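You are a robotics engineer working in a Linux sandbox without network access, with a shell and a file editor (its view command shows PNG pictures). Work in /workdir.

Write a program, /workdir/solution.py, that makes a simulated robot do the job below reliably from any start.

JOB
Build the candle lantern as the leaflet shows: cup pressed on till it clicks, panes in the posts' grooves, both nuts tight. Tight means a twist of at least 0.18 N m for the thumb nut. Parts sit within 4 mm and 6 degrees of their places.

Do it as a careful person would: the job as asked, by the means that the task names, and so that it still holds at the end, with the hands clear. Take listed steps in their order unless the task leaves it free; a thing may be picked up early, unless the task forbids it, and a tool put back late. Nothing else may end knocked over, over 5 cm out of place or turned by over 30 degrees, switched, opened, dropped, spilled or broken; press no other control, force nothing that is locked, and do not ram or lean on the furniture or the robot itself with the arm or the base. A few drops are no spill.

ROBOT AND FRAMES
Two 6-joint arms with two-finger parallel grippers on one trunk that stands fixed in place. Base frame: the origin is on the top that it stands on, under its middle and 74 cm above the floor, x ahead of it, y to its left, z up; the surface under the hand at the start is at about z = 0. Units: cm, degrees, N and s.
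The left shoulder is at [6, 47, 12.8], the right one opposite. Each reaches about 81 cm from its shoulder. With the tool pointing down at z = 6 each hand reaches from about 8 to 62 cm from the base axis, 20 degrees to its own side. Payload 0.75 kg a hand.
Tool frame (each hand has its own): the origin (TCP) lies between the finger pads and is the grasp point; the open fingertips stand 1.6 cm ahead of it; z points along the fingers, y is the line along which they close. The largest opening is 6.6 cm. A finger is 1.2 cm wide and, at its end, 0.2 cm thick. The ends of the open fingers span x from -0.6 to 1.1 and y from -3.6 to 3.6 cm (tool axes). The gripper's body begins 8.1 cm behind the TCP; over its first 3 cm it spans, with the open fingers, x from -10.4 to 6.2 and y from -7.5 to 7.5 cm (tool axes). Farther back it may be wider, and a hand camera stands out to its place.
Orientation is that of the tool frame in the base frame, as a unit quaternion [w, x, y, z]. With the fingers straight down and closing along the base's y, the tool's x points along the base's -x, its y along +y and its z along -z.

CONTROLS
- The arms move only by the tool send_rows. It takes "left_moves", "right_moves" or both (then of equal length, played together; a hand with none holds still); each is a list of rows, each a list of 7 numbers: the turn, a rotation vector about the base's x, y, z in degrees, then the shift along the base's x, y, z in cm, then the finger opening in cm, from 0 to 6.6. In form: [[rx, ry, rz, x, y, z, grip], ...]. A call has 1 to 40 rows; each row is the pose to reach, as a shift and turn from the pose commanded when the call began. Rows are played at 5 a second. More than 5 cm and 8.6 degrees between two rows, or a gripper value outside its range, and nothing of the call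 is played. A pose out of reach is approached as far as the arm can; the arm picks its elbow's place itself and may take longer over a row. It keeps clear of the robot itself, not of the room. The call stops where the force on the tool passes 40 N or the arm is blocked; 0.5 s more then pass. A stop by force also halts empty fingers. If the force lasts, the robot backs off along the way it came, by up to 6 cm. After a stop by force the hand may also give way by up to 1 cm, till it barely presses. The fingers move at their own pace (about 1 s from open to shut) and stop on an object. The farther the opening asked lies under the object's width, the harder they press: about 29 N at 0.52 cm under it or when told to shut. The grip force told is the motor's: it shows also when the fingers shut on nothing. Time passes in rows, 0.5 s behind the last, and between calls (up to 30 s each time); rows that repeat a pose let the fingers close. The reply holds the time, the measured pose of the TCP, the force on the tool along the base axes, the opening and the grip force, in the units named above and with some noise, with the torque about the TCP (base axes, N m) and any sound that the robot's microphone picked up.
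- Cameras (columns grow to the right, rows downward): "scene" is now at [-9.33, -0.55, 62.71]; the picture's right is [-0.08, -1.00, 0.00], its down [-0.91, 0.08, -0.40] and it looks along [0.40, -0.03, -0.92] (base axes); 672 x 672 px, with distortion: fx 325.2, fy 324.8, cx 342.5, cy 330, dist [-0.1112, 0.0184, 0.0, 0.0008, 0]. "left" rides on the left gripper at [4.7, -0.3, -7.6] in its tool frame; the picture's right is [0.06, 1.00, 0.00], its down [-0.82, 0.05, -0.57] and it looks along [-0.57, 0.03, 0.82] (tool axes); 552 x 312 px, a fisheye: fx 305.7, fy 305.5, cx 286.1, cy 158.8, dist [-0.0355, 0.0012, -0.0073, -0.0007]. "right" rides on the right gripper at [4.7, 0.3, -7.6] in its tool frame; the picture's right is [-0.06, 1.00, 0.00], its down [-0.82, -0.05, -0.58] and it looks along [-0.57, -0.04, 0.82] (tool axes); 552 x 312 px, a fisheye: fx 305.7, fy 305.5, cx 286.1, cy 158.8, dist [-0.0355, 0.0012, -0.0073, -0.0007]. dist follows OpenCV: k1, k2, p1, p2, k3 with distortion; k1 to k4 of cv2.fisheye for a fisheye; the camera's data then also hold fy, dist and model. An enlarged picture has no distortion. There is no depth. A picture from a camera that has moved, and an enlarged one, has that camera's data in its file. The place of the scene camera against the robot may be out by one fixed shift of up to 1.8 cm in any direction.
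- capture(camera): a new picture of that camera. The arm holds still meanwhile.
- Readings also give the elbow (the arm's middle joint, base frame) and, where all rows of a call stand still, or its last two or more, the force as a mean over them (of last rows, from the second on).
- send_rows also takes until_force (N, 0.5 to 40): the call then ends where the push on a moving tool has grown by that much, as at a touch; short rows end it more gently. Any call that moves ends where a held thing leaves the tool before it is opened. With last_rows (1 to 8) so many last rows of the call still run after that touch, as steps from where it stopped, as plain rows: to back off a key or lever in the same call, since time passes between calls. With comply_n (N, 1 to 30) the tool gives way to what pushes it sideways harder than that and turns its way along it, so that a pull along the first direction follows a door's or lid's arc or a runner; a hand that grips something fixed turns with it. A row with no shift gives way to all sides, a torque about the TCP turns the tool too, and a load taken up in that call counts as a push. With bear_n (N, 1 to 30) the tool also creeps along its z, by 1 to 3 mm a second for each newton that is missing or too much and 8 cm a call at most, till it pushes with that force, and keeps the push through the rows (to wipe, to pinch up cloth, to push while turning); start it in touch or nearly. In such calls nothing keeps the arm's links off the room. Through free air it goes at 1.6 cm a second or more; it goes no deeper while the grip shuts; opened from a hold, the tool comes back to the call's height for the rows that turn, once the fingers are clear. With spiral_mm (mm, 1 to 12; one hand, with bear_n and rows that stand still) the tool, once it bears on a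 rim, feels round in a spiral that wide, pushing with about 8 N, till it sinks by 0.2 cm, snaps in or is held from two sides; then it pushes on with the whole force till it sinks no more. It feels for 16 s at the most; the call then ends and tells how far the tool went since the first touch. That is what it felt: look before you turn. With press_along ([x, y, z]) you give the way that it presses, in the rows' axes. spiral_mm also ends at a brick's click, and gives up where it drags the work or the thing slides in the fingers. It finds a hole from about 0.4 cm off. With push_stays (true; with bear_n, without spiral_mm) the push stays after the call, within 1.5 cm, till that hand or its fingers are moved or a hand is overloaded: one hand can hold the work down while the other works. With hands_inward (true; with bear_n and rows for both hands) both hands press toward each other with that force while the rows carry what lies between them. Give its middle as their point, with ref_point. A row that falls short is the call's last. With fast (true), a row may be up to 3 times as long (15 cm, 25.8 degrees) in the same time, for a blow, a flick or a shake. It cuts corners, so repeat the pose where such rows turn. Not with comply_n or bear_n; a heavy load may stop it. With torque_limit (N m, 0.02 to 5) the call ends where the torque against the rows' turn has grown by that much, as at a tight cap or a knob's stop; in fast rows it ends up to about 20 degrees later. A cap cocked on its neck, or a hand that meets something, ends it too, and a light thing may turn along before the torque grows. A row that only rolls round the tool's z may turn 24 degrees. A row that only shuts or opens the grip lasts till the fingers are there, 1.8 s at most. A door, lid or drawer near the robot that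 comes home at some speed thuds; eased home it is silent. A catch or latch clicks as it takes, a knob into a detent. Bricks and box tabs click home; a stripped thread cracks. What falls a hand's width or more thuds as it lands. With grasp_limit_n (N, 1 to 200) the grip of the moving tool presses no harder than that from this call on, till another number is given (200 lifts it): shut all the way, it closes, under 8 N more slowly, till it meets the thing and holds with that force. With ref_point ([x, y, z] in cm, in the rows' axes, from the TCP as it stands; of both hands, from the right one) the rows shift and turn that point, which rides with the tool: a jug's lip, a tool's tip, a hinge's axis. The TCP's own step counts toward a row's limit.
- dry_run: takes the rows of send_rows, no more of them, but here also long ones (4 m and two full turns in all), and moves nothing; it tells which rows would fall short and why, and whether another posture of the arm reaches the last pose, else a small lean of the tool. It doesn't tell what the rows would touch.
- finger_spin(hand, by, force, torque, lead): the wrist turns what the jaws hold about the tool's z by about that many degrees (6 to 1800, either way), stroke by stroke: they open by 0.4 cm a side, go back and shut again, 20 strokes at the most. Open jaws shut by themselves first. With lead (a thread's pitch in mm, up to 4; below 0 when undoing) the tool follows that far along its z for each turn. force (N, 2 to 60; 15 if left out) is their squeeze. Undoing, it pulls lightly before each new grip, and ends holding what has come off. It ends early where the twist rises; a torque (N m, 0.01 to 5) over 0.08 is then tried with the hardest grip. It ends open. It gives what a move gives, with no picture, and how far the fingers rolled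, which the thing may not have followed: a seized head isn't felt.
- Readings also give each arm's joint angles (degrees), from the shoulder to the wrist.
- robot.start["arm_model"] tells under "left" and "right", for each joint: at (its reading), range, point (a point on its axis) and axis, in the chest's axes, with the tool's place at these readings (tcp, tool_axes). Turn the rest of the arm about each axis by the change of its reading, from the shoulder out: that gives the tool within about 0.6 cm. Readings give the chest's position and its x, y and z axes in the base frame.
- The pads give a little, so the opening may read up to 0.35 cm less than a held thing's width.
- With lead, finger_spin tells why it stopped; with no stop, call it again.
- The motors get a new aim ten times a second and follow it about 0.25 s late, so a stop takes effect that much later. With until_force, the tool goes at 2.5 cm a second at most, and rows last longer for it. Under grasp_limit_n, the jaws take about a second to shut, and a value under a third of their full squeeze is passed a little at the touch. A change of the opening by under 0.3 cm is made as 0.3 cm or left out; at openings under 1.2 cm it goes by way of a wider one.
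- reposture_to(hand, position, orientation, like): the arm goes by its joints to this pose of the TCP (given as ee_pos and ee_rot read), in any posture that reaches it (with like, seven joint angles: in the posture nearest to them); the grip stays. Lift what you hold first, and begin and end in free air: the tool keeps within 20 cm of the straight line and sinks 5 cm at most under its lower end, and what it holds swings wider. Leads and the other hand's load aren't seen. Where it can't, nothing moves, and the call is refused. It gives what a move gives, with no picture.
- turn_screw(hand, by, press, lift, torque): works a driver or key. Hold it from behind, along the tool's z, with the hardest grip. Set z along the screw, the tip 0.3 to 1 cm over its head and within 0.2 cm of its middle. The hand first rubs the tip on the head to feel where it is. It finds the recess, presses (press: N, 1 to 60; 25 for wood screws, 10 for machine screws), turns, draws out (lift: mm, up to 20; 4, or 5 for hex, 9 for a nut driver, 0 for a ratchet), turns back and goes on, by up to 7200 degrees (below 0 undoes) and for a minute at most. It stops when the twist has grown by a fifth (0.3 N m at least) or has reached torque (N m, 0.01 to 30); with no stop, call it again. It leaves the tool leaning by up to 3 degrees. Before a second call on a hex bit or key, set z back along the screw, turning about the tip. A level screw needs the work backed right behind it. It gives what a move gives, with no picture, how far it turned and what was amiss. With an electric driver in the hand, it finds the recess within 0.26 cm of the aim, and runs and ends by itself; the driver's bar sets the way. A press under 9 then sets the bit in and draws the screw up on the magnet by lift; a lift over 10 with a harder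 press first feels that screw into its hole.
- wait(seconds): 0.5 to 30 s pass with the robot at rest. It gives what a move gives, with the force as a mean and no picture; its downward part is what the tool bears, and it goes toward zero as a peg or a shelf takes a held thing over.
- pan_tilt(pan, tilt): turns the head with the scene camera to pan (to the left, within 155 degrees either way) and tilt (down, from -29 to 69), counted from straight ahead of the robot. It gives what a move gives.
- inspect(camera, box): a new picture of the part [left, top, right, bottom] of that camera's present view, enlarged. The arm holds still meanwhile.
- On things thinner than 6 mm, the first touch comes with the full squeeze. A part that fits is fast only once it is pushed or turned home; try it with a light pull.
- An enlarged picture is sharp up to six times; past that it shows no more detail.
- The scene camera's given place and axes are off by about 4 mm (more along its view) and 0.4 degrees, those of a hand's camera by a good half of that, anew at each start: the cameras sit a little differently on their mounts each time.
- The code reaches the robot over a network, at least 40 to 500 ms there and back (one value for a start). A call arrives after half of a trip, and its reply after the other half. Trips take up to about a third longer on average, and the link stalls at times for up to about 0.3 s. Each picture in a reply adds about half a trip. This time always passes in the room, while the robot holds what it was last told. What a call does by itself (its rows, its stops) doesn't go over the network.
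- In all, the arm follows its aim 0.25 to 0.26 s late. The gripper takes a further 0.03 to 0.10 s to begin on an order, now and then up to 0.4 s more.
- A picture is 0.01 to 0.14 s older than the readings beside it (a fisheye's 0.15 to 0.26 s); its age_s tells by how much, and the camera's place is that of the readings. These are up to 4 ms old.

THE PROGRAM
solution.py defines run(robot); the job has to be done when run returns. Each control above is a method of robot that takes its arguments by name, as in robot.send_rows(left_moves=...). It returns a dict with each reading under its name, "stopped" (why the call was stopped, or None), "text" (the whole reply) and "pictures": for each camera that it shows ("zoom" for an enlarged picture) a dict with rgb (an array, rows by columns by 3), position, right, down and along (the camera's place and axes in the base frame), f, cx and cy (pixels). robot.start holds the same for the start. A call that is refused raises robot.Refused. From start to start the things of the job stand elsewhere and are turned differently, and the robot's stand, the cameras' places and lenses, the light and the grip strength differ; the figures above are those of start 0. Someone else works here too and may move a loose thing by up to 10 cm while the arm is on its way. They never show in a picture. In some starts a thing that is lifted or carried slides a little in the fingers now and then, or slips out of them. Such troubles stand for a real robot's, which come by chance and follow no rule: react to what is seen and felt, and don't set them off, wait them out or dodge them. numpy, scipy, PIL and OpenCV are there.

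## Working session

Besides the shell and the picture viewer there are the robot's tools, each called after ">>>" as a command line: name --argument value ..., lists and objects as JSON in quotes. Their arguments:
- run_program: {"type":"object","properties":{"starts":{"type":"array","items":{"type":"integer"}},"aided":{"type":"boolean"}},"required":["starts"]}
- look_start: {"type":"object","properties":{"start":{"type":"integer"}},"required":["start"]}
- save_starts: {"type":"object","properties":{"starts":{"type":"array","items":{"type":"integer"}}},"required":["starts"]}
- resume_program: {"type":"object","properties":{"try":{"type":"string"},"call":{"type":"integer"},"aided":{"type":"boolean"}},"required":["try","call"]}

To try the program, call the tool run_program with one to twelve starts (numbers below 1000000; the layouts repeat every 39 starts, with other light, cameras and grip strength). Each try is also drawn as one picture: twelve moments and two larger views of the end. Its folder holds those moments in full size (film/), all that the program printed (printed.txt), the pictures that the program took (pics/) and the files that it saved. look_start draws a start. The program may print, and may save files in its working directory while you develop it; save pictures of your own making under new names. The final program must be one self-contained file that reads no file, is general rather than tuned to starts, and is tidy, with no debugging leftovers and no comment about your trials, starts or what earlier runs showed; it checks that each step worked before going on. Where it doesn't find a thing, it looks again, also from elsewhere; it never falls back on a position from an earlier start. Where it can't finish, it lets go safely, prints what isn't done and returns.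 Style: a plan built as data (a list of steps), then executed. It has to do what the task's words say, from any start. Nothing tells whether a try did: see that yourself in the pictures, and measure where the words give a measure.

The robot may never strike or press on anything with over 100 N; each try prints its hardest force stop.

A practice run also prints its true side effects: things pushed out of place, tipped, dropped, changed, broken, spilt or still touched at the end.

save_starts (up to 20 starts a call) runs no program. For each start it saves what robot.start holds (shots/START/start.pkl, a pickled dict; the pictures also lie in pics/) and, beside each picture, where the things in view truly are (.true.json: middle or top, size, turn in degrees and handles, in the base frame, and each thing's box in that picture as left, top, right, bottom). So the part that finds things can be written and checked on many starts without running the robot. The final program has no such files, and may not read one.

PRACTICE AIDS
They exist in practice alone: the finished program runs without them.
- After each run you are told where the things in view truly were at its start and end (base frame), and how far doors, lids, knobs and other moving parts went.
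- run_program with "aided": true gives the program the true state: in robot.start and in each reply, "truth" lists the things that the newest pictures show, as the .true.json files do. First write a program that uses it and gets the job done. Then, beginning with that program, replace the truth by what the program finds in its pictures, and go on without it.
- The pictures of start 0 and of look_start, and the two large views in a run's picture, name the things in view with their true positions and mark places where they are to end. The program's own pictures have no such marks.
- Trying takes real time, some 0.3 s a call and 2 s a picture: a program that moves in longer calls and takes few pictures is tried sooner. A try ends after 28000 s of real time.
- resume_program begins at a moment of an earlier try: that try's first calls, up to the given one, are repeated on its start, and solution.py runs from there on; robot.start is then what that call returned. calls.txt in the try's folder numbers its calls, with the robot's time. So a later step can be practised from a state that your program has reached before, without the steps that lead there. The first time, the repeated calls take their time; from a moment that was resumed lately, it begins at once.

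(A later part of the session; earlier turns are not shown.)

```bash
cd /workdir && cat src/a_geom.py src/b_shape.py src/c_parts.py
```

```text
from functools import cache, cached_property
from itertools import product

import cv2
import numpy as np
from scipy.sparse.csgraph import dijkstra
from scipy.spatial.transform import Rotation

X, Y, Z = np.eye(3)


# ---------------------------------------------------------------- geometry (cm, degrees)

def rot(vector):
    """Rotation matrix of a rotation vector in degrees."""
    return cv2.Rodrigues(np.radians(np.asarray(vector, float)))[0]


def turn_of(matrix):
    """Rotation vector, in degrees, of a rotation matrix or a pose."""
    return Rotation.from_matrix(matrix[:3, :3]).as_rotvec(degrees=True)


def pose(place=(0, 0, 0), axes=np.eye(3)):
    result = np.eye(4)
    result[:3, :3], result[:3, 3] = axes, place
    return result


def flat(x, y, yaw=0.0, z=0.0):
    """Pose of an upright thing."""
    return pose((x, y, z), rot(yaw * Z))


def inv(frame):
    return pose(-frame[:3, :3].T @ frame[:3, 3], frame[:3, :3].T)


def apply(frame, points):
    return np.asarray(points, float) @ frame[:3, :3].T + frame[:3, 3]


def shifted(frame, shift):
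    return pose(frame[:3, 3] + shift, frame[:3, :3])


def yaw_of(frame):
    return np.degrees(np.arctan2(frame[1, 0], frame[0, 0]))


def lean_of(frame):
    return np.degrees(np.arccos(np.clip(frame[2, 2], -1, 1)))


def wrap(angle, period=360.0):
    return (angle + period / 2) % period - period / 2


def length(vector):
    return np.linalg.norm(vector, axis=-1)


def unit(vector):
    return vector / np.maximum(length(vector), 1e-9)[..., None]


def offset(goal, frame):
    """Shift and turn, in the world's axes, that take frame to goal."""
    return np.r_[goal[:3, 3] - frame[:3, 3], turn_of(goal[:3, :3] @ frame[:3, :3].T)]


def moved(frame, step):
    """Inverse of offset."""
    return pose(frame[:3, 3] + step[:3], rot(step[3:]) @ frame[:3, :3])


def hand_down(heading, tilt=0.0):
    """Tool axes: fingers down, camera looking along heading, fingertips swung that way by tilt."""
    return rot(heading * Z) @ rot(-tilt * Y) @ np.diag([-1.0, 1.0, -1.0])


# ---------------------------------------------------------------- shapes

def oblong(half_x, half_y, z, x=0.0, y=0.0):
    return np.array([[x + a * half_x, y + b * half_y, z] for a, b in ((-1, -1), (1, -1), (1, 1), (-1, 1))])


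def ring(radius, z, x=0.0, y=0.0, sides=20):
    angles = np.arange(sides) * 2 * np.pi / sides
    return np.c_[x + radius * np.cos(angles), y + radius * np.sin(angles), np.full(sides, z)]


class Shape:
    """A thing's outline: edges that pictures show, and convex solids that hide what is behind them."""

    def __init__(self):
        self.edges = np.zeros((0, 14))  # two ends, the two faces' normals, outline only, weight
        self.solids = []                # planes (normal, distance) of each solid
        self.corners = []
        self.clear = False              # glass hides nothing

    def line(self, start, end, normal, other=None, outline=False, weight=1.0):
        other = normal if other is None else other
        self.edges = np.vstack([self.edges, np.r_[start, end, normal, other, outline, weight]])
        return self

    def loop(self, points, normal=Z, weight=1.0):
        for start, end in zip(points, np.roll(points, -1, 0)):
            self.line(start, end, normal, weight=weight)
        return self

    def block(self, low, high, weights=(1.0, 1.0, 1.0), solid=True):
        """A solid between two polygons; weights are for its lower rim, its sides and its upper rim."""
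        count = len(low)
        middle = np.r_[low, high].mean(0)
        after = np.roll(np.arange(count), -1)
        normals = unit(np.vstack([np.cross(low[after] - low, high - low),
                                  np.cross(low[1] - low[0], low[2] - low[1]),
                                  np.cross(high[1] - high[0], high[2] - high[1])]))
        anchors = np.vstack([low, low[:1], high[:1]])
        normals *= np.sign(np.sum(normals * (anchors - middle), 1))[:, None]
        for i, j in enumerate(after):
            if weights[0]:
                self.line(low[i], low[j], normals[i], normals[-2], weight=weights[0])
            if weights[1]:
                self.line(low[j], high[j], normals[i], normals[j], count > 8, weights[1])
            if weights[2]:
                self.line(high[i], high[j], normals[i], normals[-1], weight=weights[2])
        if solid:
            self.solids.append(np.c_[normals, np.sum(normals * anchors, 1)])
            self.corners.append(np.r_[low, high])
        return self

    def box(self, half_x, half_y, bottom, top, x=0.0, y=0.0, **options):
        return self.block(oblong(half_x, half_y, bottom, x, y), oblong(half_x, half_y, top, x, y), **options)

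    def round(self, radius, bottom, top, x=0.0, y=0.0, sides=20, **options):
        return self.block(ring(radius, bottom, x, y, sides), ring(radius, top, x, y, sides), **options)

    def hides(self, points, eye, margin=-0.03):
        """Which of the points a solid hides from the eye (all in the shape's own frame)."""
        hidden = np.zeros(len(points), bool)
        for planes in () if self.clear else self.solids:
            at_point = points @ planes[:, :3].T - planes[:, 3] - margin
            at_eye = planes[:, :3] @ eye - planes[:, 3] - margin
            slope = at_eye - at_point
            crossing = -at_point / np.where(np.abs(slope) < 1e-9, 1e-9, slope)
            enters = np.where(slope < 0, crossing, 0).max(1).clip(0)
            leaves = np.where(slope >= 0, crossing, 1).min(1).clip(None, 1)
            hidden |= enters < leaves
        return hidden

    @cached_property
    def cloud(self):
        """Points along the edges of its solids."""
        points = []
        for corners in self.corners:
            low, high = np.split(corners, 2)
            for start, end in zip(np.r_[low, high, low], np.r_[np.roll(low, 1, 0), np.roll(high, 1, 0), high]):
                points.append(np.linspace(start, end, int(length(end - start) / 0.9) + 1, endpoint=False))
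        return np.vstack(points)

    @cached_property
    def bounds(self):
        """The middle and the half sides of the box around it."""
        low, high = self.cloud.min(0), self.cloud.max(0)
        return (low + high) / 2, (high - low) / 2

    @cached_property
    def planes(self):
        return np.vstack(self.solids), np.cumsum([0] + [len(solid) for solid in self.solids[:-1]])

    def distances(self, points):
        planes, starts = self.planes
        return np.maximum.reduceat(points @ planes[:, :3].T - planes[:, 3], starts, 1).min(1)

    def distance(self, points):
        """How near the nearest of the points (in its own frame) comes, up to FAR."""
        middle, half = self.bounds
        points = points[np.all(np.abs(points - middle) < half + FAR, 1)]
        return min(FAR, self.distances(points).min()) if len(points) else FAR

    @cached_property
    def filling(self):
        """Points spread through its solids."""
        middle, half = self.bounds
        points = middle + half * np.random.default_rng(0).uniform(-1, 1, (6000, 3))
        return points[self.distances(points) < 0][:64]


FAR = 3.0


def gap(shape, frame, other, other_frame):
    """The distance between two shapes, up to FAR; below zero where they overlap."""
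    between = inv(other_frame) @ frame
    (middle, half), (other_middle, other_half) = shape.bounds, other.bounds
    if np.any(np.abs(apply(between, middle) - other_middle) > other_half + np.abs(between[:3, :3]) @ half + FAR):
        return FAR
    return min(other.distance(apply(between, shape.cloud)), shape.distance(apply(inv(between), other.cloud)))


class Body:
    """Something with a pose: free in the room, or riding on a parent (a hand, the lantern's base)."""

    def __init__(self, name, shape=None, local=np.eye(4), parent=None):
        self.name, self.shape, self.local, self.parent = name, shape, local.copy(), parent

    @property
    def pose(self):
        return self.local if self.parent is None else self.parent.pose @ self.local

    @pose.setter
    def pose(self, value):
        self.local = value.copy() if self.parent is None else inv(self.parent.pose) @ value

    @property
    def place(self):
        return self.pose[:3, 3]

    def attach(self, parent):
        now = self.pose
        self.parent = parent
        self.pose = now

    def rides_on(self, other):
        return self is other or (self.parent is not None and self.parent.rides_on(other))


# ---------------------------------------------------------------- the kit's parts (origin: middle of the foot)

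BOARD = 2.2       # thickness of the base
SOCKET = 4.8      # the posts' sockets, from the base's middle
ROD = 8.5         # the rods, from the base's middle
ROD_TOP = 19.0
POST = 13.0       # a post between its shoulders
TENON = 1.5
PANE = 12.9
FRAME = 1.6
FOOT = 0.28       # thickness of the strap's feet
PITCH = 0.1       # of the rods' thread
CORNERS = ((1, 1), (-1, 1), (-1, -1), (1, -1))


def base_shape():
    shape = Shape().box(10, 6.8, 0, BOARD, weights=(0.3, 0.5, 1))
    for a, b in CORNERS:
        shape.loop(oblong(0.54, 0.54, BOARD, a * SOCKET, b * SOCKET), weight=1.5)
    for x in (-ROD, ROD):
        shape.round(0.29, BOARD + 0.3, ROD_TOP - 0.05, x, sides=12, weights=(0, 0.6, 1))
        shape.round(0.59, BOARD, BOARD + 0.3, x, sides=6, weights=(0.3, 0, 1))
    return shape.round(0.38, BOARD, BOARD + 0.7, sides=12)


def frame_shape():
    shape = Shape().box(10, 6.8, 0, FRAME, weights=(0.3, 0.5, 1), solid=False)
    for side in (-1, 1):
        shape.box(3.5, 6.8, 0, FRAME, x=6.5 * side, weights=(0, 0, 0))
        shape.box(3.2, 1.9, 0, FRAME, y=4.9 * side, weights=(0, 0, 0))
        shape.loop(ring(0.4, FRAME, side * ROD, sides=12), weight=1.5)
    for a, b in CORNERS:
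        shape.loop(oblong(0.59, 0.59, FRAME, a * SOCKET, b * SOCKET), weight=1.5)
    return shape.loop(oblong(3.0, 3.0, FRAME))


def post_shape(grooves=True):
    """A post; its grooves are in the faces that look along +x and +y."""
    shape = Shape().box(1.09, 1.09, 0, POST)
    for shoulder, way in ((POST, 1), (0, -1)):
        neck = shoulder + way * (TENON - 0.15)
        shape.box(0.5, 0.5, shoulder, neck, weights=(0.5, 1, 1))
        shape.block(oblong(0.5, 0.5, neck), oblong(0.35, 0.35, shoulder + way * TENON), weights=(0, 0, 0.7))
    if grooves:
        for out, across in ((X, Y), (Y, X)):
            for side in (-0.25, 0.25):
                lip = 1.09 * out + side * across
                shape.line(lip, lip + POST * Z, out, weight=0.7)
                shape.line(lip + POST * Z, 0.5 * out + side * across + POST * Z, Z)
    return shape


def pane_shape():
    shape = Shape().box(4.15, 0.16, 0, PANE)
    shape.clear = True
    return shape


def cup_shape():
    shape = Shape().round(2.8, 0, 0.25, sides=32, weights=(0.4, 0, 1))
    shape.round(0.9, 0.25, 1.25, weights=(0, 0.5, 0)).round(1.41, 1.25, 3.4, weights=(0.4, 1, 1))
    return shape.loop(ring(1.13, 3.4))


def candle_shape():
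    shape = Shape().round(1.05, 0.2, 6.7).round(0.08, 7.0, 7.77, sides=10, weights=(0, 0.3, 1))
    return shape.block(ring(1.05, 6.7), ring(0.75, 7.0), weights=(0, 0, 0.3))


def hood_shape():
    shape = Shape().box(2.85, 2.85, 0, 0.8, weights=(0, 0, 0)).box(3.9, 3.9, 0.8, 1.1, weights=(0.5, 0, 1))
    shape.block(oblong(3.9, 3.9, 1.1), oblong(1.4, 1.4, 3.22), weights=(0, 1, 1))
    shape.round(1.29, 3.22, 5.0, weights=(0.3, 0.7, 0))
    return shape.block(ring(1.62, 5.0), ring(0.1, 5.6), weights=(1, 0, 0))


def strap_shape():
    shape = Shape()
    for side in (-1, 1):
        shape.box(2.27, 1.1, 0, FOOT, side * 7.43, weights=(0.5, 0, 1))
        shape.loop(ring(0.41, FOOT, side * ROD, sides=12))
    half = np.array([(5.31, 0.25), (5.13, 4.5), (3.96, 6.5), (1.81, 7.48)])
    arch = np.r_[half, half[::-1] * [-1, 1]]
    for start, end in zip(arch, arch[1:]):
        out = unit(end - start)[::-1] * [0.115, -0.115]
        side = np.array([start - out, start + out, end + out, end - out])
        shape.block(np.insert(side, 1, -0.9, 1), np.insert(side, 1, 0.9, 1), weights=(0.7, 0, 0.7))
    return shape


def nut_shape():
    shape = Shape().round(0.75, 0, 0.5, sides=12, weights=(0, 0, 0)).round(1.28, 0.5, 1.6, weights=(0.7, 1, 1))
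    return shape.loop(ring(0.34, 1.6, sides=12), weight=2)


def rack_shape(half_x, half_y, height):
    return Shape().box(half_x, half_y, 0, height, weights=(0.3, 0.5, 1))


def lantern_shape():
    """The room that the finished lantern takes."""
    return Shape().box(10, 6.8, 0, ROD_TOP, weights=(0, 0, 0)).box(5.4, 3.9, ROD_TOP, 24.5, weights=(0, 0, 0))


def leaflet_shape():
    return Shape().block(oblong(0.6, 21.3, 0, 0.4), oblong(0.6, 21.3, 26, 14.9), weights=(0, 0, 0))


def finger_outline():
    """The edges of the open fingers that their own camera sees."""
    shape = Shape()
    for side in (-1, 1):
        near, far = np.array([0.86, 3.3 * side, 1.58]), np.array([-0.15, 3.3 * side, 1.58])
        shape.line(near, far, -Z, weight=2).line(far, far + [-0.67, 0, -4], -Z)
        shape.line(near + 0.05 * side * Y, near + [0.425, 1.45 * side, -2.5], -Z)
    return shape


@cache
def hand_shape(opening):
    """The gripper's solids in its tool frame."""
    shape, none = Shape(), (0, 0, 0)
    for side in (-1, 1):
        inner = side * opening / 2
        shape.block(oblong(0.58, 0.13, 1.62, 0.35, inner + side * 0.1),
                    oblong(1.9, 1.2, -4.6, 0.55, inner + side * 1.17), weights=none)
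        shape.box(2.2, 1.0, -8.1, -4.6, 0.3, inner + side * 1.45, weights=none)
    shape.box(2.6, 7.5, -10.8, -8.1, weights=none).box(3.0, 2.6, -21, -10.8, weights=none)
    return shape.box(3.9, 2.4, -13.5, -8.1, -6.5, weights=none).box(1.5, 1.3, -10.6, -7.4, 4.7, weights=none)


def limb_shape(half, span):
    return Shape().box(half, half, -half, span + half, weights=(0, 0, 0))


def pedestal_shape():
    shape = Shape().round(11.0, 0, 1.2, sides=8, weights=(0, 0, 0)).round(7.5, 0, 14, sides=8, weights=(0, 0, 0))
    return shape.box(7, 6, 0, 7, x=-13, weights=(0, 0, 0))


def mast_shape(head):
    shape = Shape().round(5.7, 0, 2.5, sides=12, weights=(0, 0, 0))
    return shape.block(oblong(3, 3, 0), oblong(3, 3, head[2] - 8, head[0] - 3, head[1]), weights=(0, 0, 0))


WIDE = 6.6  # the hand's largest opening
PAD = 0.25  # the middle of the finger pads, along the tool's x


class Kind:
    """A kind of part: its shape, the turn that leaves it looking the same, and how it is gripped."""

    def __init__(self, name, shape, period, width=0.0, points=(), every=15, depth=0.0, tint="warm", stock=()):
        self.name, self.shape, self.period, self.width, self.depth = name, shape, period, width, depth
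        self.tint, self.stock = tint, stock  # of a rack: the kind and the pose of each part in it
        self.points = np.array(points, float)
        self.holds = list(product(self.points, range(0, 360, every)))
        self.round = period == 15
        self.opening = min(width + (2.0 if width > 1 else 0.95), WIDE)
        self.height = shape.cloud[:, 2].max()
        self.point = np.array([PAD, 0, depth])  # where the hand holds it, in the tool's frame
        self.overlap = self.height - points[0][2] - depth + 1.6 if points else 0.0  # of the fingers and the part

    def grips(self, tilt):
        """Poses of the tool in the part's frame."""
        return [pose(point, hand_down(heading, tilt)) @ pose(-self.point) for point, heading in self.holds]

    def clear_of(self, tool, spare=0.8):
        """The tool drawn back from a grip until the fingertips are off the part."""
        return tool @ pose(-(self.overlap + spare) * Z)


BASE = Kind("base", base_shape(), 180)
CUP = Kind("cup", cup_shape(), 15, 2.82, [(0, 0, 2.4)], depth=0.5)
CANDLE = Kind("candle", candle_shape(), 15, 2.1, [(0, 0, 5.6)], depth=0.3)
CORNER_POST = Kind("post", post_shape(), 360, 2.18, [(0, 0, 11.3)], 90)
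GLASS = Kind("pane", pane_shape(), 180, 0.3, [(0, 0, 10.0)], 180)
TOP_FRAME = Kind("frame", frame_shape(), 180, 3.8, [(0, 4.9, 0.9), (0, -4.9, 0.9)], 180, 0.95)
HOOD = Kind("hood", hood_shape(), 90, 3.24, [(0, 0, 4.6)], depth=0.4)
STRAP = Kind("strap", strap_shape(), 180, 1.8, [(0, 0, 7.5)], 180, 0.3, "black")
NUT = Kind("nut", nut_shape(), 15, 2.54, [(0, 0, 1.1)], depth=0.95)
POST_RACK = Kind("post rack", rack_shape(2.17, 11.0, 2.0), 180,
                 stock=[(CORNER_POST, flat(0, 5.6 * k - 8.4, z=2.0)) for k in range(4)])
PANE_RACK = Kind("pane rack", rack_shape(5.2, 10.0, 2.73), 180, tint="glassy",
                 stock=[(GLASS, flat(0, 5.0 * k - 7.5, z=0.5)) for k in range(4)])
LARGE = (TOP_FRAME, BASE, POST_RACK, PANE_RACK)
SMALL = (HOOD, STRAP, CUP, CANDLE, NUT, NUT)


class Part(Body):
    def __init__(self, kind, frame=np.eye(4), parent=None):
        super().__init__(kind.name, kind.shape, frame, parent)
        self.kind = kind
```

```bash
cd /workdir && cat src/d_view.py src/e_kin.py
```

```text
# ---------------------------------------------------------------- pictures

def camera_pose(picture):
    axes = np.array([picture["right"], picture["down"], picture["along"]], float).T
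    return pose(picture["position"], Rotation.from_matrix(axes).as_matrix())


class Lens:
    def __init__(self, picture):
        self.focal = np.array([picture["f"], picture.get("fy", picture["f"])])
        self.centre = np.array([picture["cx"], picture["cy"]])
        self.size = np.array(picture["rgb"].shape[1::-1])
        self.model = picture.get("model")
        self.dist = np.asarray(picture.get("dist", np.zeros(5)), float)

    def project(self, points):
        """Pixels of points given in the camera's frame."""
        plane = points[..., :2] / np.maximum(points[..., 2:], 1e-3)
        k = self.dist
        if self.model == "fisheye":
            radius = np.maximum(length(plane), 1e-9)[..., None]
            a = np.minimum(np.arctan(radius), 1.3)
            plane = plane / radius * a * (1 + k[0] * a**2 + k[1] * a**4 + k[2] * a**6 + k[3] * a**8)
        elif self.model:
            plane = plane.clip(-3, 3)
            x, y = plane[..., 0], plane[..., 1]
            r2 = x * x + y * y
            gain = 1 + k[0] * r2 + k[1] * r2**2 + k[4] * r2**3
            plane = np.stack([x * gain + 2 * k[2] * x * y + k[3] * (r2 + 2 * x * x),
                              y * gain + 2 * k[3] * x * y + k[2] * (r2 + 2 * y * y)], -1)
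        return plane * self.focal + self.centre - PIXEL_CENTRE

    def rays(self, pixels):
        """Directions, in the camera's frame, of pixels."""
        pixels = np.asarray(pixels, float).reshape(-1, 1, 2) + PIXEL_CENTRE
        matrix = np.array([[self.focal[0], 0, self.centre[0]], [0, self.focal[1], self.centre[1]], [0, 0, 1]])
        undo = cv2.fisheye.undistortPoints if self.model == "fisheye" else cv2.undistortPoints
        plane = undo(pixels, matrix, self.dist).reshape(-1, 2)
        return unit(np.c_[plane, np.ones(len(plane))])


PIXEL_CENTRE = 0.5


class View:
    """A picture, and the camera (a Body) that took it."""

    def __init__(self, picture, camera):
        self.rgb, self.lens, self.camera = picture["rgb"], Lens(picture), camera
        light = cv2.GaussianBlur(np.sqrt(self.rgb.astype(np.float32) + 12) * 16, (0, 0), 0.8)
        self.slopes = [cv2.Sobel(light, cv2.CV_32F, *order, ksize=3) / 8 for order in ((1, 0), (0, 1))]
        self._maps = {}

    def project(self, points):
        return self.lens.project(apply(inv(self.camera.pose), points))

    def inside(self, pixels, margin=3):
        return np.all((pixels > margin) & (pixels < self.lens.size - 1 - margin), -1)

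    def on_level(self, pixels, z):
        """Where the pixels' rays meet the level z."""
        eye = self.camera.pose
        rays = self.lens.rays(pixels) @ eye[:3, :3].T
        return eye[:3, 3] + rays * ((z - eye[2, 3]) / np.minimum(rays[:, 2], -1e-3))[:, None]

    def read(self, layer, points):
        """What a layer as large as the picture holds at the points' pixels."""
        pixels = np.rint(self.project(points)).astype(int).clip(0, self.lens.size - 1)
        return layer[pixels[..., 1], pixels[..., 0]]

    def shows(self, points, screens=()):
        shown = self.inside(self.project(points)) & (apply(inv(self.camera.pose), points)[:, 2] > 2)
        shown[shown] = ~self.hidden(points[shown], screens)
        return shown

    def cover(self, bodies):
        """The pixels that the bodies fill."""
        layer = np.zeros(self.rgb.shape[:2], np.uint8)
        for body in bodies:
            for corners in () if body.shape.clear else body.shape.corners:
                points = apply(inv(self.camera.pose) @ body.pose, corners)
                pixels = self.lens.project(points[points[:, 2] > 0.2 * length(points)])
                if len(pixels) > 2:
                    cv2.fillConvexPoly(layer, cv2.convexHull(np.rint(pixels).astype(np.int32)), 1)
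        return cv2.dilate(layer, np.ones((3, 3), np.uint8)) > 0

    def tint(self, name, screens):
        """The pixels of a colour, judged against the grey of the table."""
        table = np.mgrid[4:56:1.5, -42:43:1.5, 0:1].reshape(3, -1).T
        grey = np.median(self.read(self.rgb, table[self.shows(table, screens)]), 0) + 1
        light = cv2.GaussianBlur(self.rgb.astype(np.float32), (0, 0), 0.7) / grey + 0.05
        warm, dark = light[..., 0] > 1.45 * light[..., 2], light.mean(2) < 0.6
        return {"warm": warm, "black": dark & ~warm, "white": light.min(2) > 1.4,
                "grey": (light.max(2) < 1.18 * light.min(2)) & ~dark & (light.min(2) < 1.6),
                "glassy": (light[..., 0] > 1.2 * light[..., 2]) | (light[..., 1] > 1.07 * light[..., 0])}[name]

    def patch(self, layer):
        """The pixels around the largest patch of a layer."""
        layer = cv2.morphologyEx(layer.astype(np.uint8), cv2.MORPH_OPEN, np.ones((7, 7), np.uint8))
        outlines = cv2.findContours(layer, cv2.RETR_EXTERNAL, cv2.CHAIN_APPROX_NONE)[0]
        return max(outlines, key=cv2.contourArea)[:, 0] if outlines else np.zeros((0, 2))

    def hidden(self, points, bodies):
        hidden = np.zeros(len(points), bool)
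        for body in bodies:
            back = inv(body.pose)
            hidden |= body.shape.hides(apply(back, points), apply(back, self.camera.place))
        return hidden

    def samples(self, body, screens, spacing=5.0):
        """Points along the body's visible edges: place and direction (its own frame) and weight."""
        edges, frame = body.shape.edges, body.pose
        eye = apply(inv(frame), self.camera.place)
        facing = [np.sum(unit(eye - edges[:, :3]) * edges[:, k:k + 3], 1) for k in (6, 9)]
        edges = edges[np.where(edges[:, 12] > 0, facing[0] * facing[1] < 0, np.maximum(*facing) > 0.03)]
        span = length(self.project(apply(frame, edges[:, :3])) - self.project(apply(frame, edges[:, 3:6])))
        counts = np.clip(np.rint(span / spacing), 1, 40).astype(int)
        index = np.repeat(np.arange(len(edges)), counts)
        share = (np.arange(len(index)) - np.repeat(np.cumsum(counts) - counts, counts) + 1.0) / (counts[index] + 1)
        along = (edges[:, 3:6] - edges[:, :3])[index]
        points = edges[index, :3] + along * share[:, None]
        weights = edges[index, 13] * np.minimum(span / counts / spacing, 1.0)[index]
        keep = self.shows(apply(frame, points), {body, *screens})
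        return points[keep], unit(along[keep]), weights[keep]

    def normals(self, points, directions):
        """Pixels of edge points, and the direction across the edge there."""
        pixels = self.project(points)
        along = unit(self.project(points + 0.02 * directions) - pixels)
        return pixels, np.stack([-along[..., 1], along[..., 0]], -1)

    def profiles(self, pixels, normals, reach):
        """Strength of edges that run the right way, sampled across each edge point."""
        steps = np.arange(-reach, reach + 1, dtype=np.float32)
        along = np.c_[normals[:, 1], -normals[:, 0]]
        total = [0, 0]
        for side in (-1.5, 0, 1.5):
            grid = ((pixels + side * along)[:, None] + steps[None, :, None] * normals[:, None]).astype(np.float32)
            total = [t + cv2.remap(s, grid, None, cv2.INTER_LINEAR) / 3 for t, s in zip(total, self.slopes)]
        across, lengthwise = [length(total[0] * n[:, None, :1] + total[1] * n[:, None, 1:]) for n in (normals, along)]
        return np.sqrt(np.maximum(across**2 - lengthwise**2, 0))

    def edge_maps(self, blur):
        """For eight directions, how near each pixel is to an edge of that direction (0 to 1)."""
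        if blur not in self._maps:
            maps = []
            for angle in np.arange(8) * np.pi / 8:
                c, s = float(np.cos(angle)), float(np.sin(angle))
                across = (c * self.slopes[0] + s * self.slopes[1])**2
                lengthwise = (c * self.slopes[1] - s * self.slopes[0])**2
                strength = np.sqrt(np.maximum(across.sum(2) - 3 * lengthwise.sum(2), 0))
                strength = strength**2 / (strength**2 + EDGE_LEVEL**2)
                wide = cv2.dilate(strength, np.ones((2 * (blur // 2) + 1,) * 2, np.uint8))
                maps.append(np.pad(cv2.GaussianBlur(wide, (0, 0), 0.3 + blur / 2), 1))
            self._maps[blur] = np.array(maps)
        return self._maps[blur]

    def edge_scores(self, pixels, normals, blur):
        bins = np.rint(np.arctan2(normals[..., 1], normals[..., 0]) * 8 / np.pi).astype(int) % 8
        cells = (np.rint(pixels) + 1).clip(0, self.lens.size + 1).astype(int)
        return self.edge_maps(blur)[bins, cells[..., 1], cells[..., 0]]


EDGE_LEVEL = 4.0


# ---------------------------------------------------------------- fitting shapes to pictures

class Loose:
    """A body whose pose a fit may change, with how far (cm, degrees) about its pivot it is likely to be out."""

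    def __init__(self, body, shift=0.0, turn=0.0, pivot=(0, 0, 0), axes=np.eye(3), doubt=None):
        self.body, self.pivot = body, pose(pivot)
        spread = np.r_[np.ones(3) * shift, np.ones(3) * turn].clip(1e-4)
        self.root = np.kron(np.eye(2), axes) * spread if doubt is None else np.linalg.cholesky(doubt)
        self.first = body.local.copy()

    def frame(self):
        return self.body.pose @ self.pivot

    def step(self, amount):
        self.body.pose = moved(self.frame(), self.root @ amount) @ inv(self.pivot)

    def strain(self):
        """How far it has gone, in units of the likely error."""
        first = self.first if self.body.parent is None else self.body.parent.pose @ self.first
        return np.linalg.solve(self.root, offset(self.frame(), first @ self.pivot))

    def undo(self):
        self.body.local = self.first.copy()


class Trace:
    """The edge points of one body in one view."""

    def __init__(self, view, body, screens, spacing=5.0):
        self.view, self.body = view, body
        self.points, self.directions, self.weights = view.samples(body, screens, spacing)

    def locate(self):
        frame = self.body.pose
        self.world = apply(frame, self.points)
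        self.pixels, self.normals = self.view.normals(self.world, self.directions @ frame[:3, :3].T)

    def flow(self, loose):
        """Pixel motion of each point for each unit of each loose body's error."""
        eye = inv(self.view.camera.pose)
        local = apply(eye, self.world)
        jacobian = np.stack([self.view.lens.project(local + 0.01 * axis) - self.pixels for axis in eye[:3, :3].T], -1)
        blocks = []
        for item in loose:
            sign = int(self.body.rides_on(item.body)) - int(self.view.camera.rides_on(item.body))
            lever = np.radians(np.cross((self.world - item.frame()[:3, 3])[:, None], jacobian))
            blocks.append(sign * 100 * np.concatenate([jacobian, lever], 2) @ item.root)
        return np.concatenate(blocks, 2)

    def match(self, reach, width):
        """For each point: the distance to the likeliest edge across it, and how clear that edge is."""
        strength = self.view.profiles(self.pixels, self.normals, reach + 1)
        left, mid, right = strength[:, :-2], strength[:, 1:-1], strength[:, 2:]
        places = np.arange(-reach, reach + 1) + (0.5 * (left - right) / np.minimum(left - 2 * mid + right, -1e-6)).clip(-1, 1)
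        clear = ((mid >= left) & (mid > right)) * mid**2 / (mid**2 + EDGE_LEVEL**2)
        best = np.argmax(clear * mid**0.3 * np.exp(-0.5 * (places / width)**2), 1)
        rows = np.arange(len(best))
        return places[rows, best], clear[rows, best]


class Fit:
    """Moves loose bodies until their shapes' edges lie on the pictures' edges."""

    def __init__(self, views, bodies, loose, screens=()):
        self.views, self.bodies, self.loose = views, bodies, loose
        self.screens = [*bodies, *screens]
        self.support, self.seen, self.doubt = {}, {}, None

    def traces(self, spacing=5.0):
        traces = [Trace(view, body, self.screens, spacing) for view in self.views for body in self.bodies]
        return [trace for trace in traces if len(trace.points) > 2]

    def state(self):
        return [item.body.local.copy() for item in self.loose]

    def restore(self, state):
        for item, local in zip(self.loose, state):
            item.body.local = local.copy()

    def step(self, amount):
        for k, item in enumerate(self.loose):
            item.step(amount[6 * k:6 * k + 6])

    def refine(self, widths=(4, 3, 2, 1.5, 1, 1), traces=None):
        traces = self.traces() if traces is None else traces
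        size = 6 * len(self.loose)
        for width in widths:
            normal, pull = np.eye(size), -np.concatenate([item.strain() for item in self.loose])
            self.support = dict.fromkeys(self.bodies, 0.0)
            self.seen = dict.fromkeys(self.bodies, 1e-6)
            for trace in traces:
                trace.locate()
                miss, clear = trace.match(int(2 * width + 1), width)
                rows = np.einsum("ni,nij->nj", trace.normals, trace.flow(self.loose))
                weight = trace.weights * clear / (1 + (miss / (0.8 * width))**2)**2 / (1.2 * width)**2
                normal += rows.T @ (rows * weight[:, None])
                pull += rows.T @ (miss * weight)
                self.support[trace.body] += np.sum(trace.weights * clear * np.exp(-0.5 * miss**2))
                self.seen[trace.body] += trace.weights.sum()
            self.doubt = np.linalg.inv(normal)
            self.step(self.doubt @ pull)
        return self

    def quality(self, body=None):
        """The share of a body's expected edges (or of all) that the pictures bear out."""
        bodies = self.bodies if body is None else [body]
        return sum(self.support[b] for b in bodies) / sum(self.seen[b] for b in bodies)

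    def search(self, tries=3000, keep=5):
        """Try many poses within the likely error, refine the best few, and stay with the best."""
        traces = self.traces(7.0)
        if not traces:
            return self.refine(traces=traces)
        for trace in traces:
            trace.locate()
        start, size = self.state(), 6 * len(self.loose)
        flows = [trace.flow(self.loose) for trace in traces]
        picks = [np.linspace(0, len(t.points) - 1, min(len(t.points), 120)).astype(int) for t in traces]
        total = sum(trace.weights.sum() for trace in traces)

        def score(amounts, blur):
            result = -0.003 * np.sum(amounts**2, 1)
            for trace, flow, pick in zip(traces, flows, picks):
                pixels = trace.pixels[pick] + (amounts @ flow[pick].reshape(-1, size).T).reshape(len(amounts), -1, 2)
                hits = trace.view.edge_scores(pixels, trace.normals[pick], blur) @ trace.weights[pick]
                result = result + hits * len(trace.points) / len(pick) / total
            return result

        stacked = np.concatenate([flow.reshape(-1, size) for flow in flows])
        power, ways = np.linalg.eigh(2 * stacked.T @ stacked / len(stacked))
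        sway = np.sqrt(power.clip(1e-9))
        random = np.random.default_rng(0)
        amounts = np.vstack([np.zeros(size), 1.2 * random.standard_normal((tries, size))])
        blur = int(np.clip(sway.max() / 5, 2, 8))
        scores = score(amounts, blur)
        seeds = []
        for index in np.argsort(-scores):
            if all(length((amounts[index] - seed) @ ways * sway) > 1.5 * blur for seed in seeds):
                seeds.append(amounts[index])
                if len(seeds) == 3 * keep:
                    break
        seeds = np.array(seeds)
        for stride, blur in ((blur, blur), (blur / 2, blur), (2.5, 2), (1.5, 2), (1.0, 2)):
            jumps = random.standard_normal((len(seeds), 60, size)) * np.minimum(0.5, 0.6 * stride / sway) @ ways.T
            jumps[:, 0] = 0
            trials = seeds[:, None] + jumps
            scores = score(trials.reshape(-1, size), blur).reshape(len(seeds), -1)
            seeds = trials[np.arange(len(seeds)), scores.argmax(1)]
        results = []
        for seed in seeds[np.argsort(-scores.max(1))[:keep]]:
            self.restore(start)
            self.step(seed)
            self.refine((3, 2, 1.5, 1), traces)
            strain = np.concatenate([item.strain() for item in self.loose])
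            results.append((self.quality() - 0.003 * strain @ strain, self.state()))
        self.restore(max(results, key=lambda result: result[0])[1])
        return self.refine((2, 1.5, 1, 1))


# ---------------------------------------------------------------- an arm's geometry

def quaternion_pose(place, quaternion):
    return pose(place, Rotation.from_quat(np.roll(quaternion, -1)).as_matrix())


class Linkage:
    """Waist, shoulder, elbow, forearm roll, wrist and tool roll, with the errors of their readings."""

    STRETCH = 59.0  # farthest that the wrist is taken from the shoulder
    DRIFT = np.r_[[0.06] * 3, [0.15] * 3]  # what the model of the errors leaves unexplained

    def __init__(self, start, side):
        model, used = start["arm_model"][side], [0, 1, 3, 4, 5, 6]
        points = np.array(model["point"]) + start["chest position"]
        mirror = np.sign(model["axis"][0][2])
        self.signs = np.array([mirror, 1, 1, mirror, 1, mirror])
        self.used = used
        self.limits = np.array(model["range"])[used]
        self.shoulder = points[1]
        upper = points[3] - points[1]
        self.lengths = length(np.array([upper, points[5] - points[3], model["tcp"] - np.array(model["point"][5])]))
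        outward = np.cross(model["axis"][1], Z)
        self.bend = np.degrees(np.arctan2(upper @ outward, upper[2])) - model["at"][1]
        # errors: six joint zeros, four sags, the shoulder's pose, the tool's pose, the drift
        self.errors = np.zeros(28)
        self.doubt = np.diag(np.r_[1.0, 1.0, 1.0, 2.5, 2.5, 3.5, [0.6] * 4, 1.0, 1.0, 0.2, [0.5] * 3,
                                   [0.06] * 3, [0.4] * 3, self.DRIFT]**2)
        self.last_look, self.middle = None, (None, None)

    def chain(self, joints):
        """The tool's pose, and a point on each joint's axis and that axis."""
        waist = rot(joints[0] * Z)
        elbow = self.shoulder + waist @ rot((joints[1] + self.bend) * Y)[:, 2] * self.lengths[0]
        forearm = waist @ rot((joints[1] + joints[2]) * Y)
        wrist = elbow + forearm[:, 2] * self.lengths[1]
        rolled = forearm @ rot(joints[3] * Z)
        tool = rolled @ rot(joints[4] * Y) @ rot(joints[5] * Z)
        points = np.array([self.shoulder, self.shoulder, elbow, wrist, wrist, wrist])
        axes = np.array([Z, waist[:, 1], waist[:, 1], forearm[:, 2], rolled[:, 1], tool[:, 2]])
        return pose(wrist + tool[:, 2] * self.lengths[2], tool), points, axes

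    def told(self, joints):
        """The pose that the robot reports at these joint angles."""
        return self.chain(joints)[0]

    def limb_poses(self, joints):
        """Poses of the upper arm and the forearm, with z along them."""
        _, points, axes = self.chain(joints)
        ways = unit(np.diff(points[1:4], axis=0))
        return [pose(point, np.c_[np.cross(axes[1], way), axes[1], way]) for point, way in zip(points[1:3], ways)]

    def rows_for(self, start, end, stride):
        """How many rows the way between two postures takes."""
        steps = [self.jacobian(joints) @ (end - start) for joints in (start, (start + end) / 2, end)]
        return int(max(max(length(step[:3]), length(step[3:]) / 2) for step in steps) / stride) + 1

    def jacobian(self, joints):
        tool, points, axes = self.chain(joints)
        return np.vstack([np.radians(np.cross(axes, tool[:3, 3] - points)).T, axes.T])

    def real(self, joints, errors=None):
        """Where the tool really is at these joint angles."""
        errors = self.errors if errors is None else errors
        load = np.degrees(self.jacobian(joints)[2]) / 50
        tool = self.told(joints + errors[:6] + load * np.r_[0, errors[6:10], 0])
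        stand = pose(self.shoulder)
        return moved(moved(stand, errors[10:16]) @ inv(stand) @ tool @ moved(np.eye(4), errors[16:22]), errors[22:])

    def sensitivity(self, joints):
        now = self.real(joints)
        return np.array([offset(self.real(joints, self.errors + 0.01 * step), now) for step in np.eye(28)]).T * 100

    def expect(self, joints):
        """Get ready for a look from these joint angles; gives the covariance of the tool's pose."""
        travel = 99.0 if self.last_look is None else length(joints - self.last_look)
        keep = np.r_[np.ones(22), np.full(6, 0.9 * np.exp(-travel / 15))]
        self.errors *= keep
        self.doubt = self.doubt * np.outer(keep, keep) + np.diag(np.r_[np.zeros(22), self.DRIFT**2] * (1 - keep**2))
        self.last_look = joints
        rows = self.sensitivity(joints)
        return rows @ self.doubt @ rows.T

    def learn(self, joints, seen, doubt):
        """Take in the tool's pose, and its covariance, as a look has corrected them."""
        rows = self.sensitivity(joints)
        before = rows @ self.doubt @ rows.T
        gain = self.doubt @ rows.T @ np.linalg.inv(before)
        self.doubt = self.doubt - gain @ (before - doubt) @ gain.T
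        for _ in range(2):
            self.errors = self.errors + gain @ offset(seen, self.real(joints))

    def joints_told(self, goal, stretch=None):
        """Joint angles at which the robot reports this pose, or None where it is out of reach."""
        wrist = goal[:3, 3] - goal[:3, 2] * self.lengths[2] - self.shoulder
        span, (upper, fore, _) = length(wrist), self.lengths
        if not 8 < span < (stretch or upper + fore):
            return None
        waist = np.degrees(np.arctan2(wrist[1], wrist[0]))
        slope = np.degrees(np.arctan2(length(wrist[:2]), wrist[2]))
        first = slope - np.degrees(np.arccos((upper**2 + span**2 - fore**2) / (2 * upper * span))) - self.bend
        second = slope + np.degrees(np.arccos((fore**2 + span**2 - upper**2) / (2 * fore * span)))
        rest = (rot(waist * Z) @ rot(second * Y)).T @ goal[:3, :3]
        wrist_angles = np.degrees([np.arctan2(rest[1, 2], rest[0, 2]), np.arccos(np.clip(rest[2, 2], -1, 1)),
                                   np.arctan2(rest[2, 1], -rest[2, 0])])
        return np.r_[waist, first, second - first, wrist_angles]

    def allowed(self, joints, spare=4.0):
        return (joints is not None and np.all(joints > self.limits[:, 0] + spare)
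                and np.all(joints < self.limits[:, 1] - spare) and abs(joints[3]) < 110 and joints[4] > 12)

    def solve(self, goal, stretch=STRETCH):
        """Joint angles that really put the tool at goal, or None."""
        joints = self.joints_told(goal)
        for _ in range(3):
            if joints is None:
                return None
            told = goal @ inv(self.real(joints)) @ self.told(joints)
            joints = self.joints_told(told)
        if joints is None or self.joints_told(told, stretch) is None:
            return None
        return joints if self.allowed(joints) else None

    def stretch(self, points):
        """How far the wrist is from the shoulder when the fingers point straight down at points near the middle."""
        key = self.errors.tobytes()
        if key != self.middle[0]:
            joints = np.array([-75 * np.sign(self.shoulder[1]), 45, 30, 0, 105, 0])
            real = self.real(joints)
            self.middle = key, self.chain(joints)[1][3] - real[:3, 3] + (real[:3, 2] + Z) * self.lengths[2]
        return length(points + self.middle[1] - self.shoulder)

    def sharpen(self, joints, reported):
        """Joint angles near the given ones that agree with a reported pose."""
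        scale = np.r_[[1 / 0.007] * 3, [1 / 0.04] * 3]
        rows = np.vstack([self.jacobian(joints) * scale[:, None], np.eye(6) / 0.1])
        gaps = np.r_[offset(reported, self.told(joints)) * scale, np.zeros(6)]
        return joints + np.linalg.lstsq(rows, gaps, rcond=None)[0]

    def read(self, reply, side):
        joints = np.array(reply[side + "_joint angles"])[self.used] * self.signs
        return self.sharpen(joints, quaternion_pose(reply[side + "_ee_pos"], reply[side + "_ee_rot"]))
```

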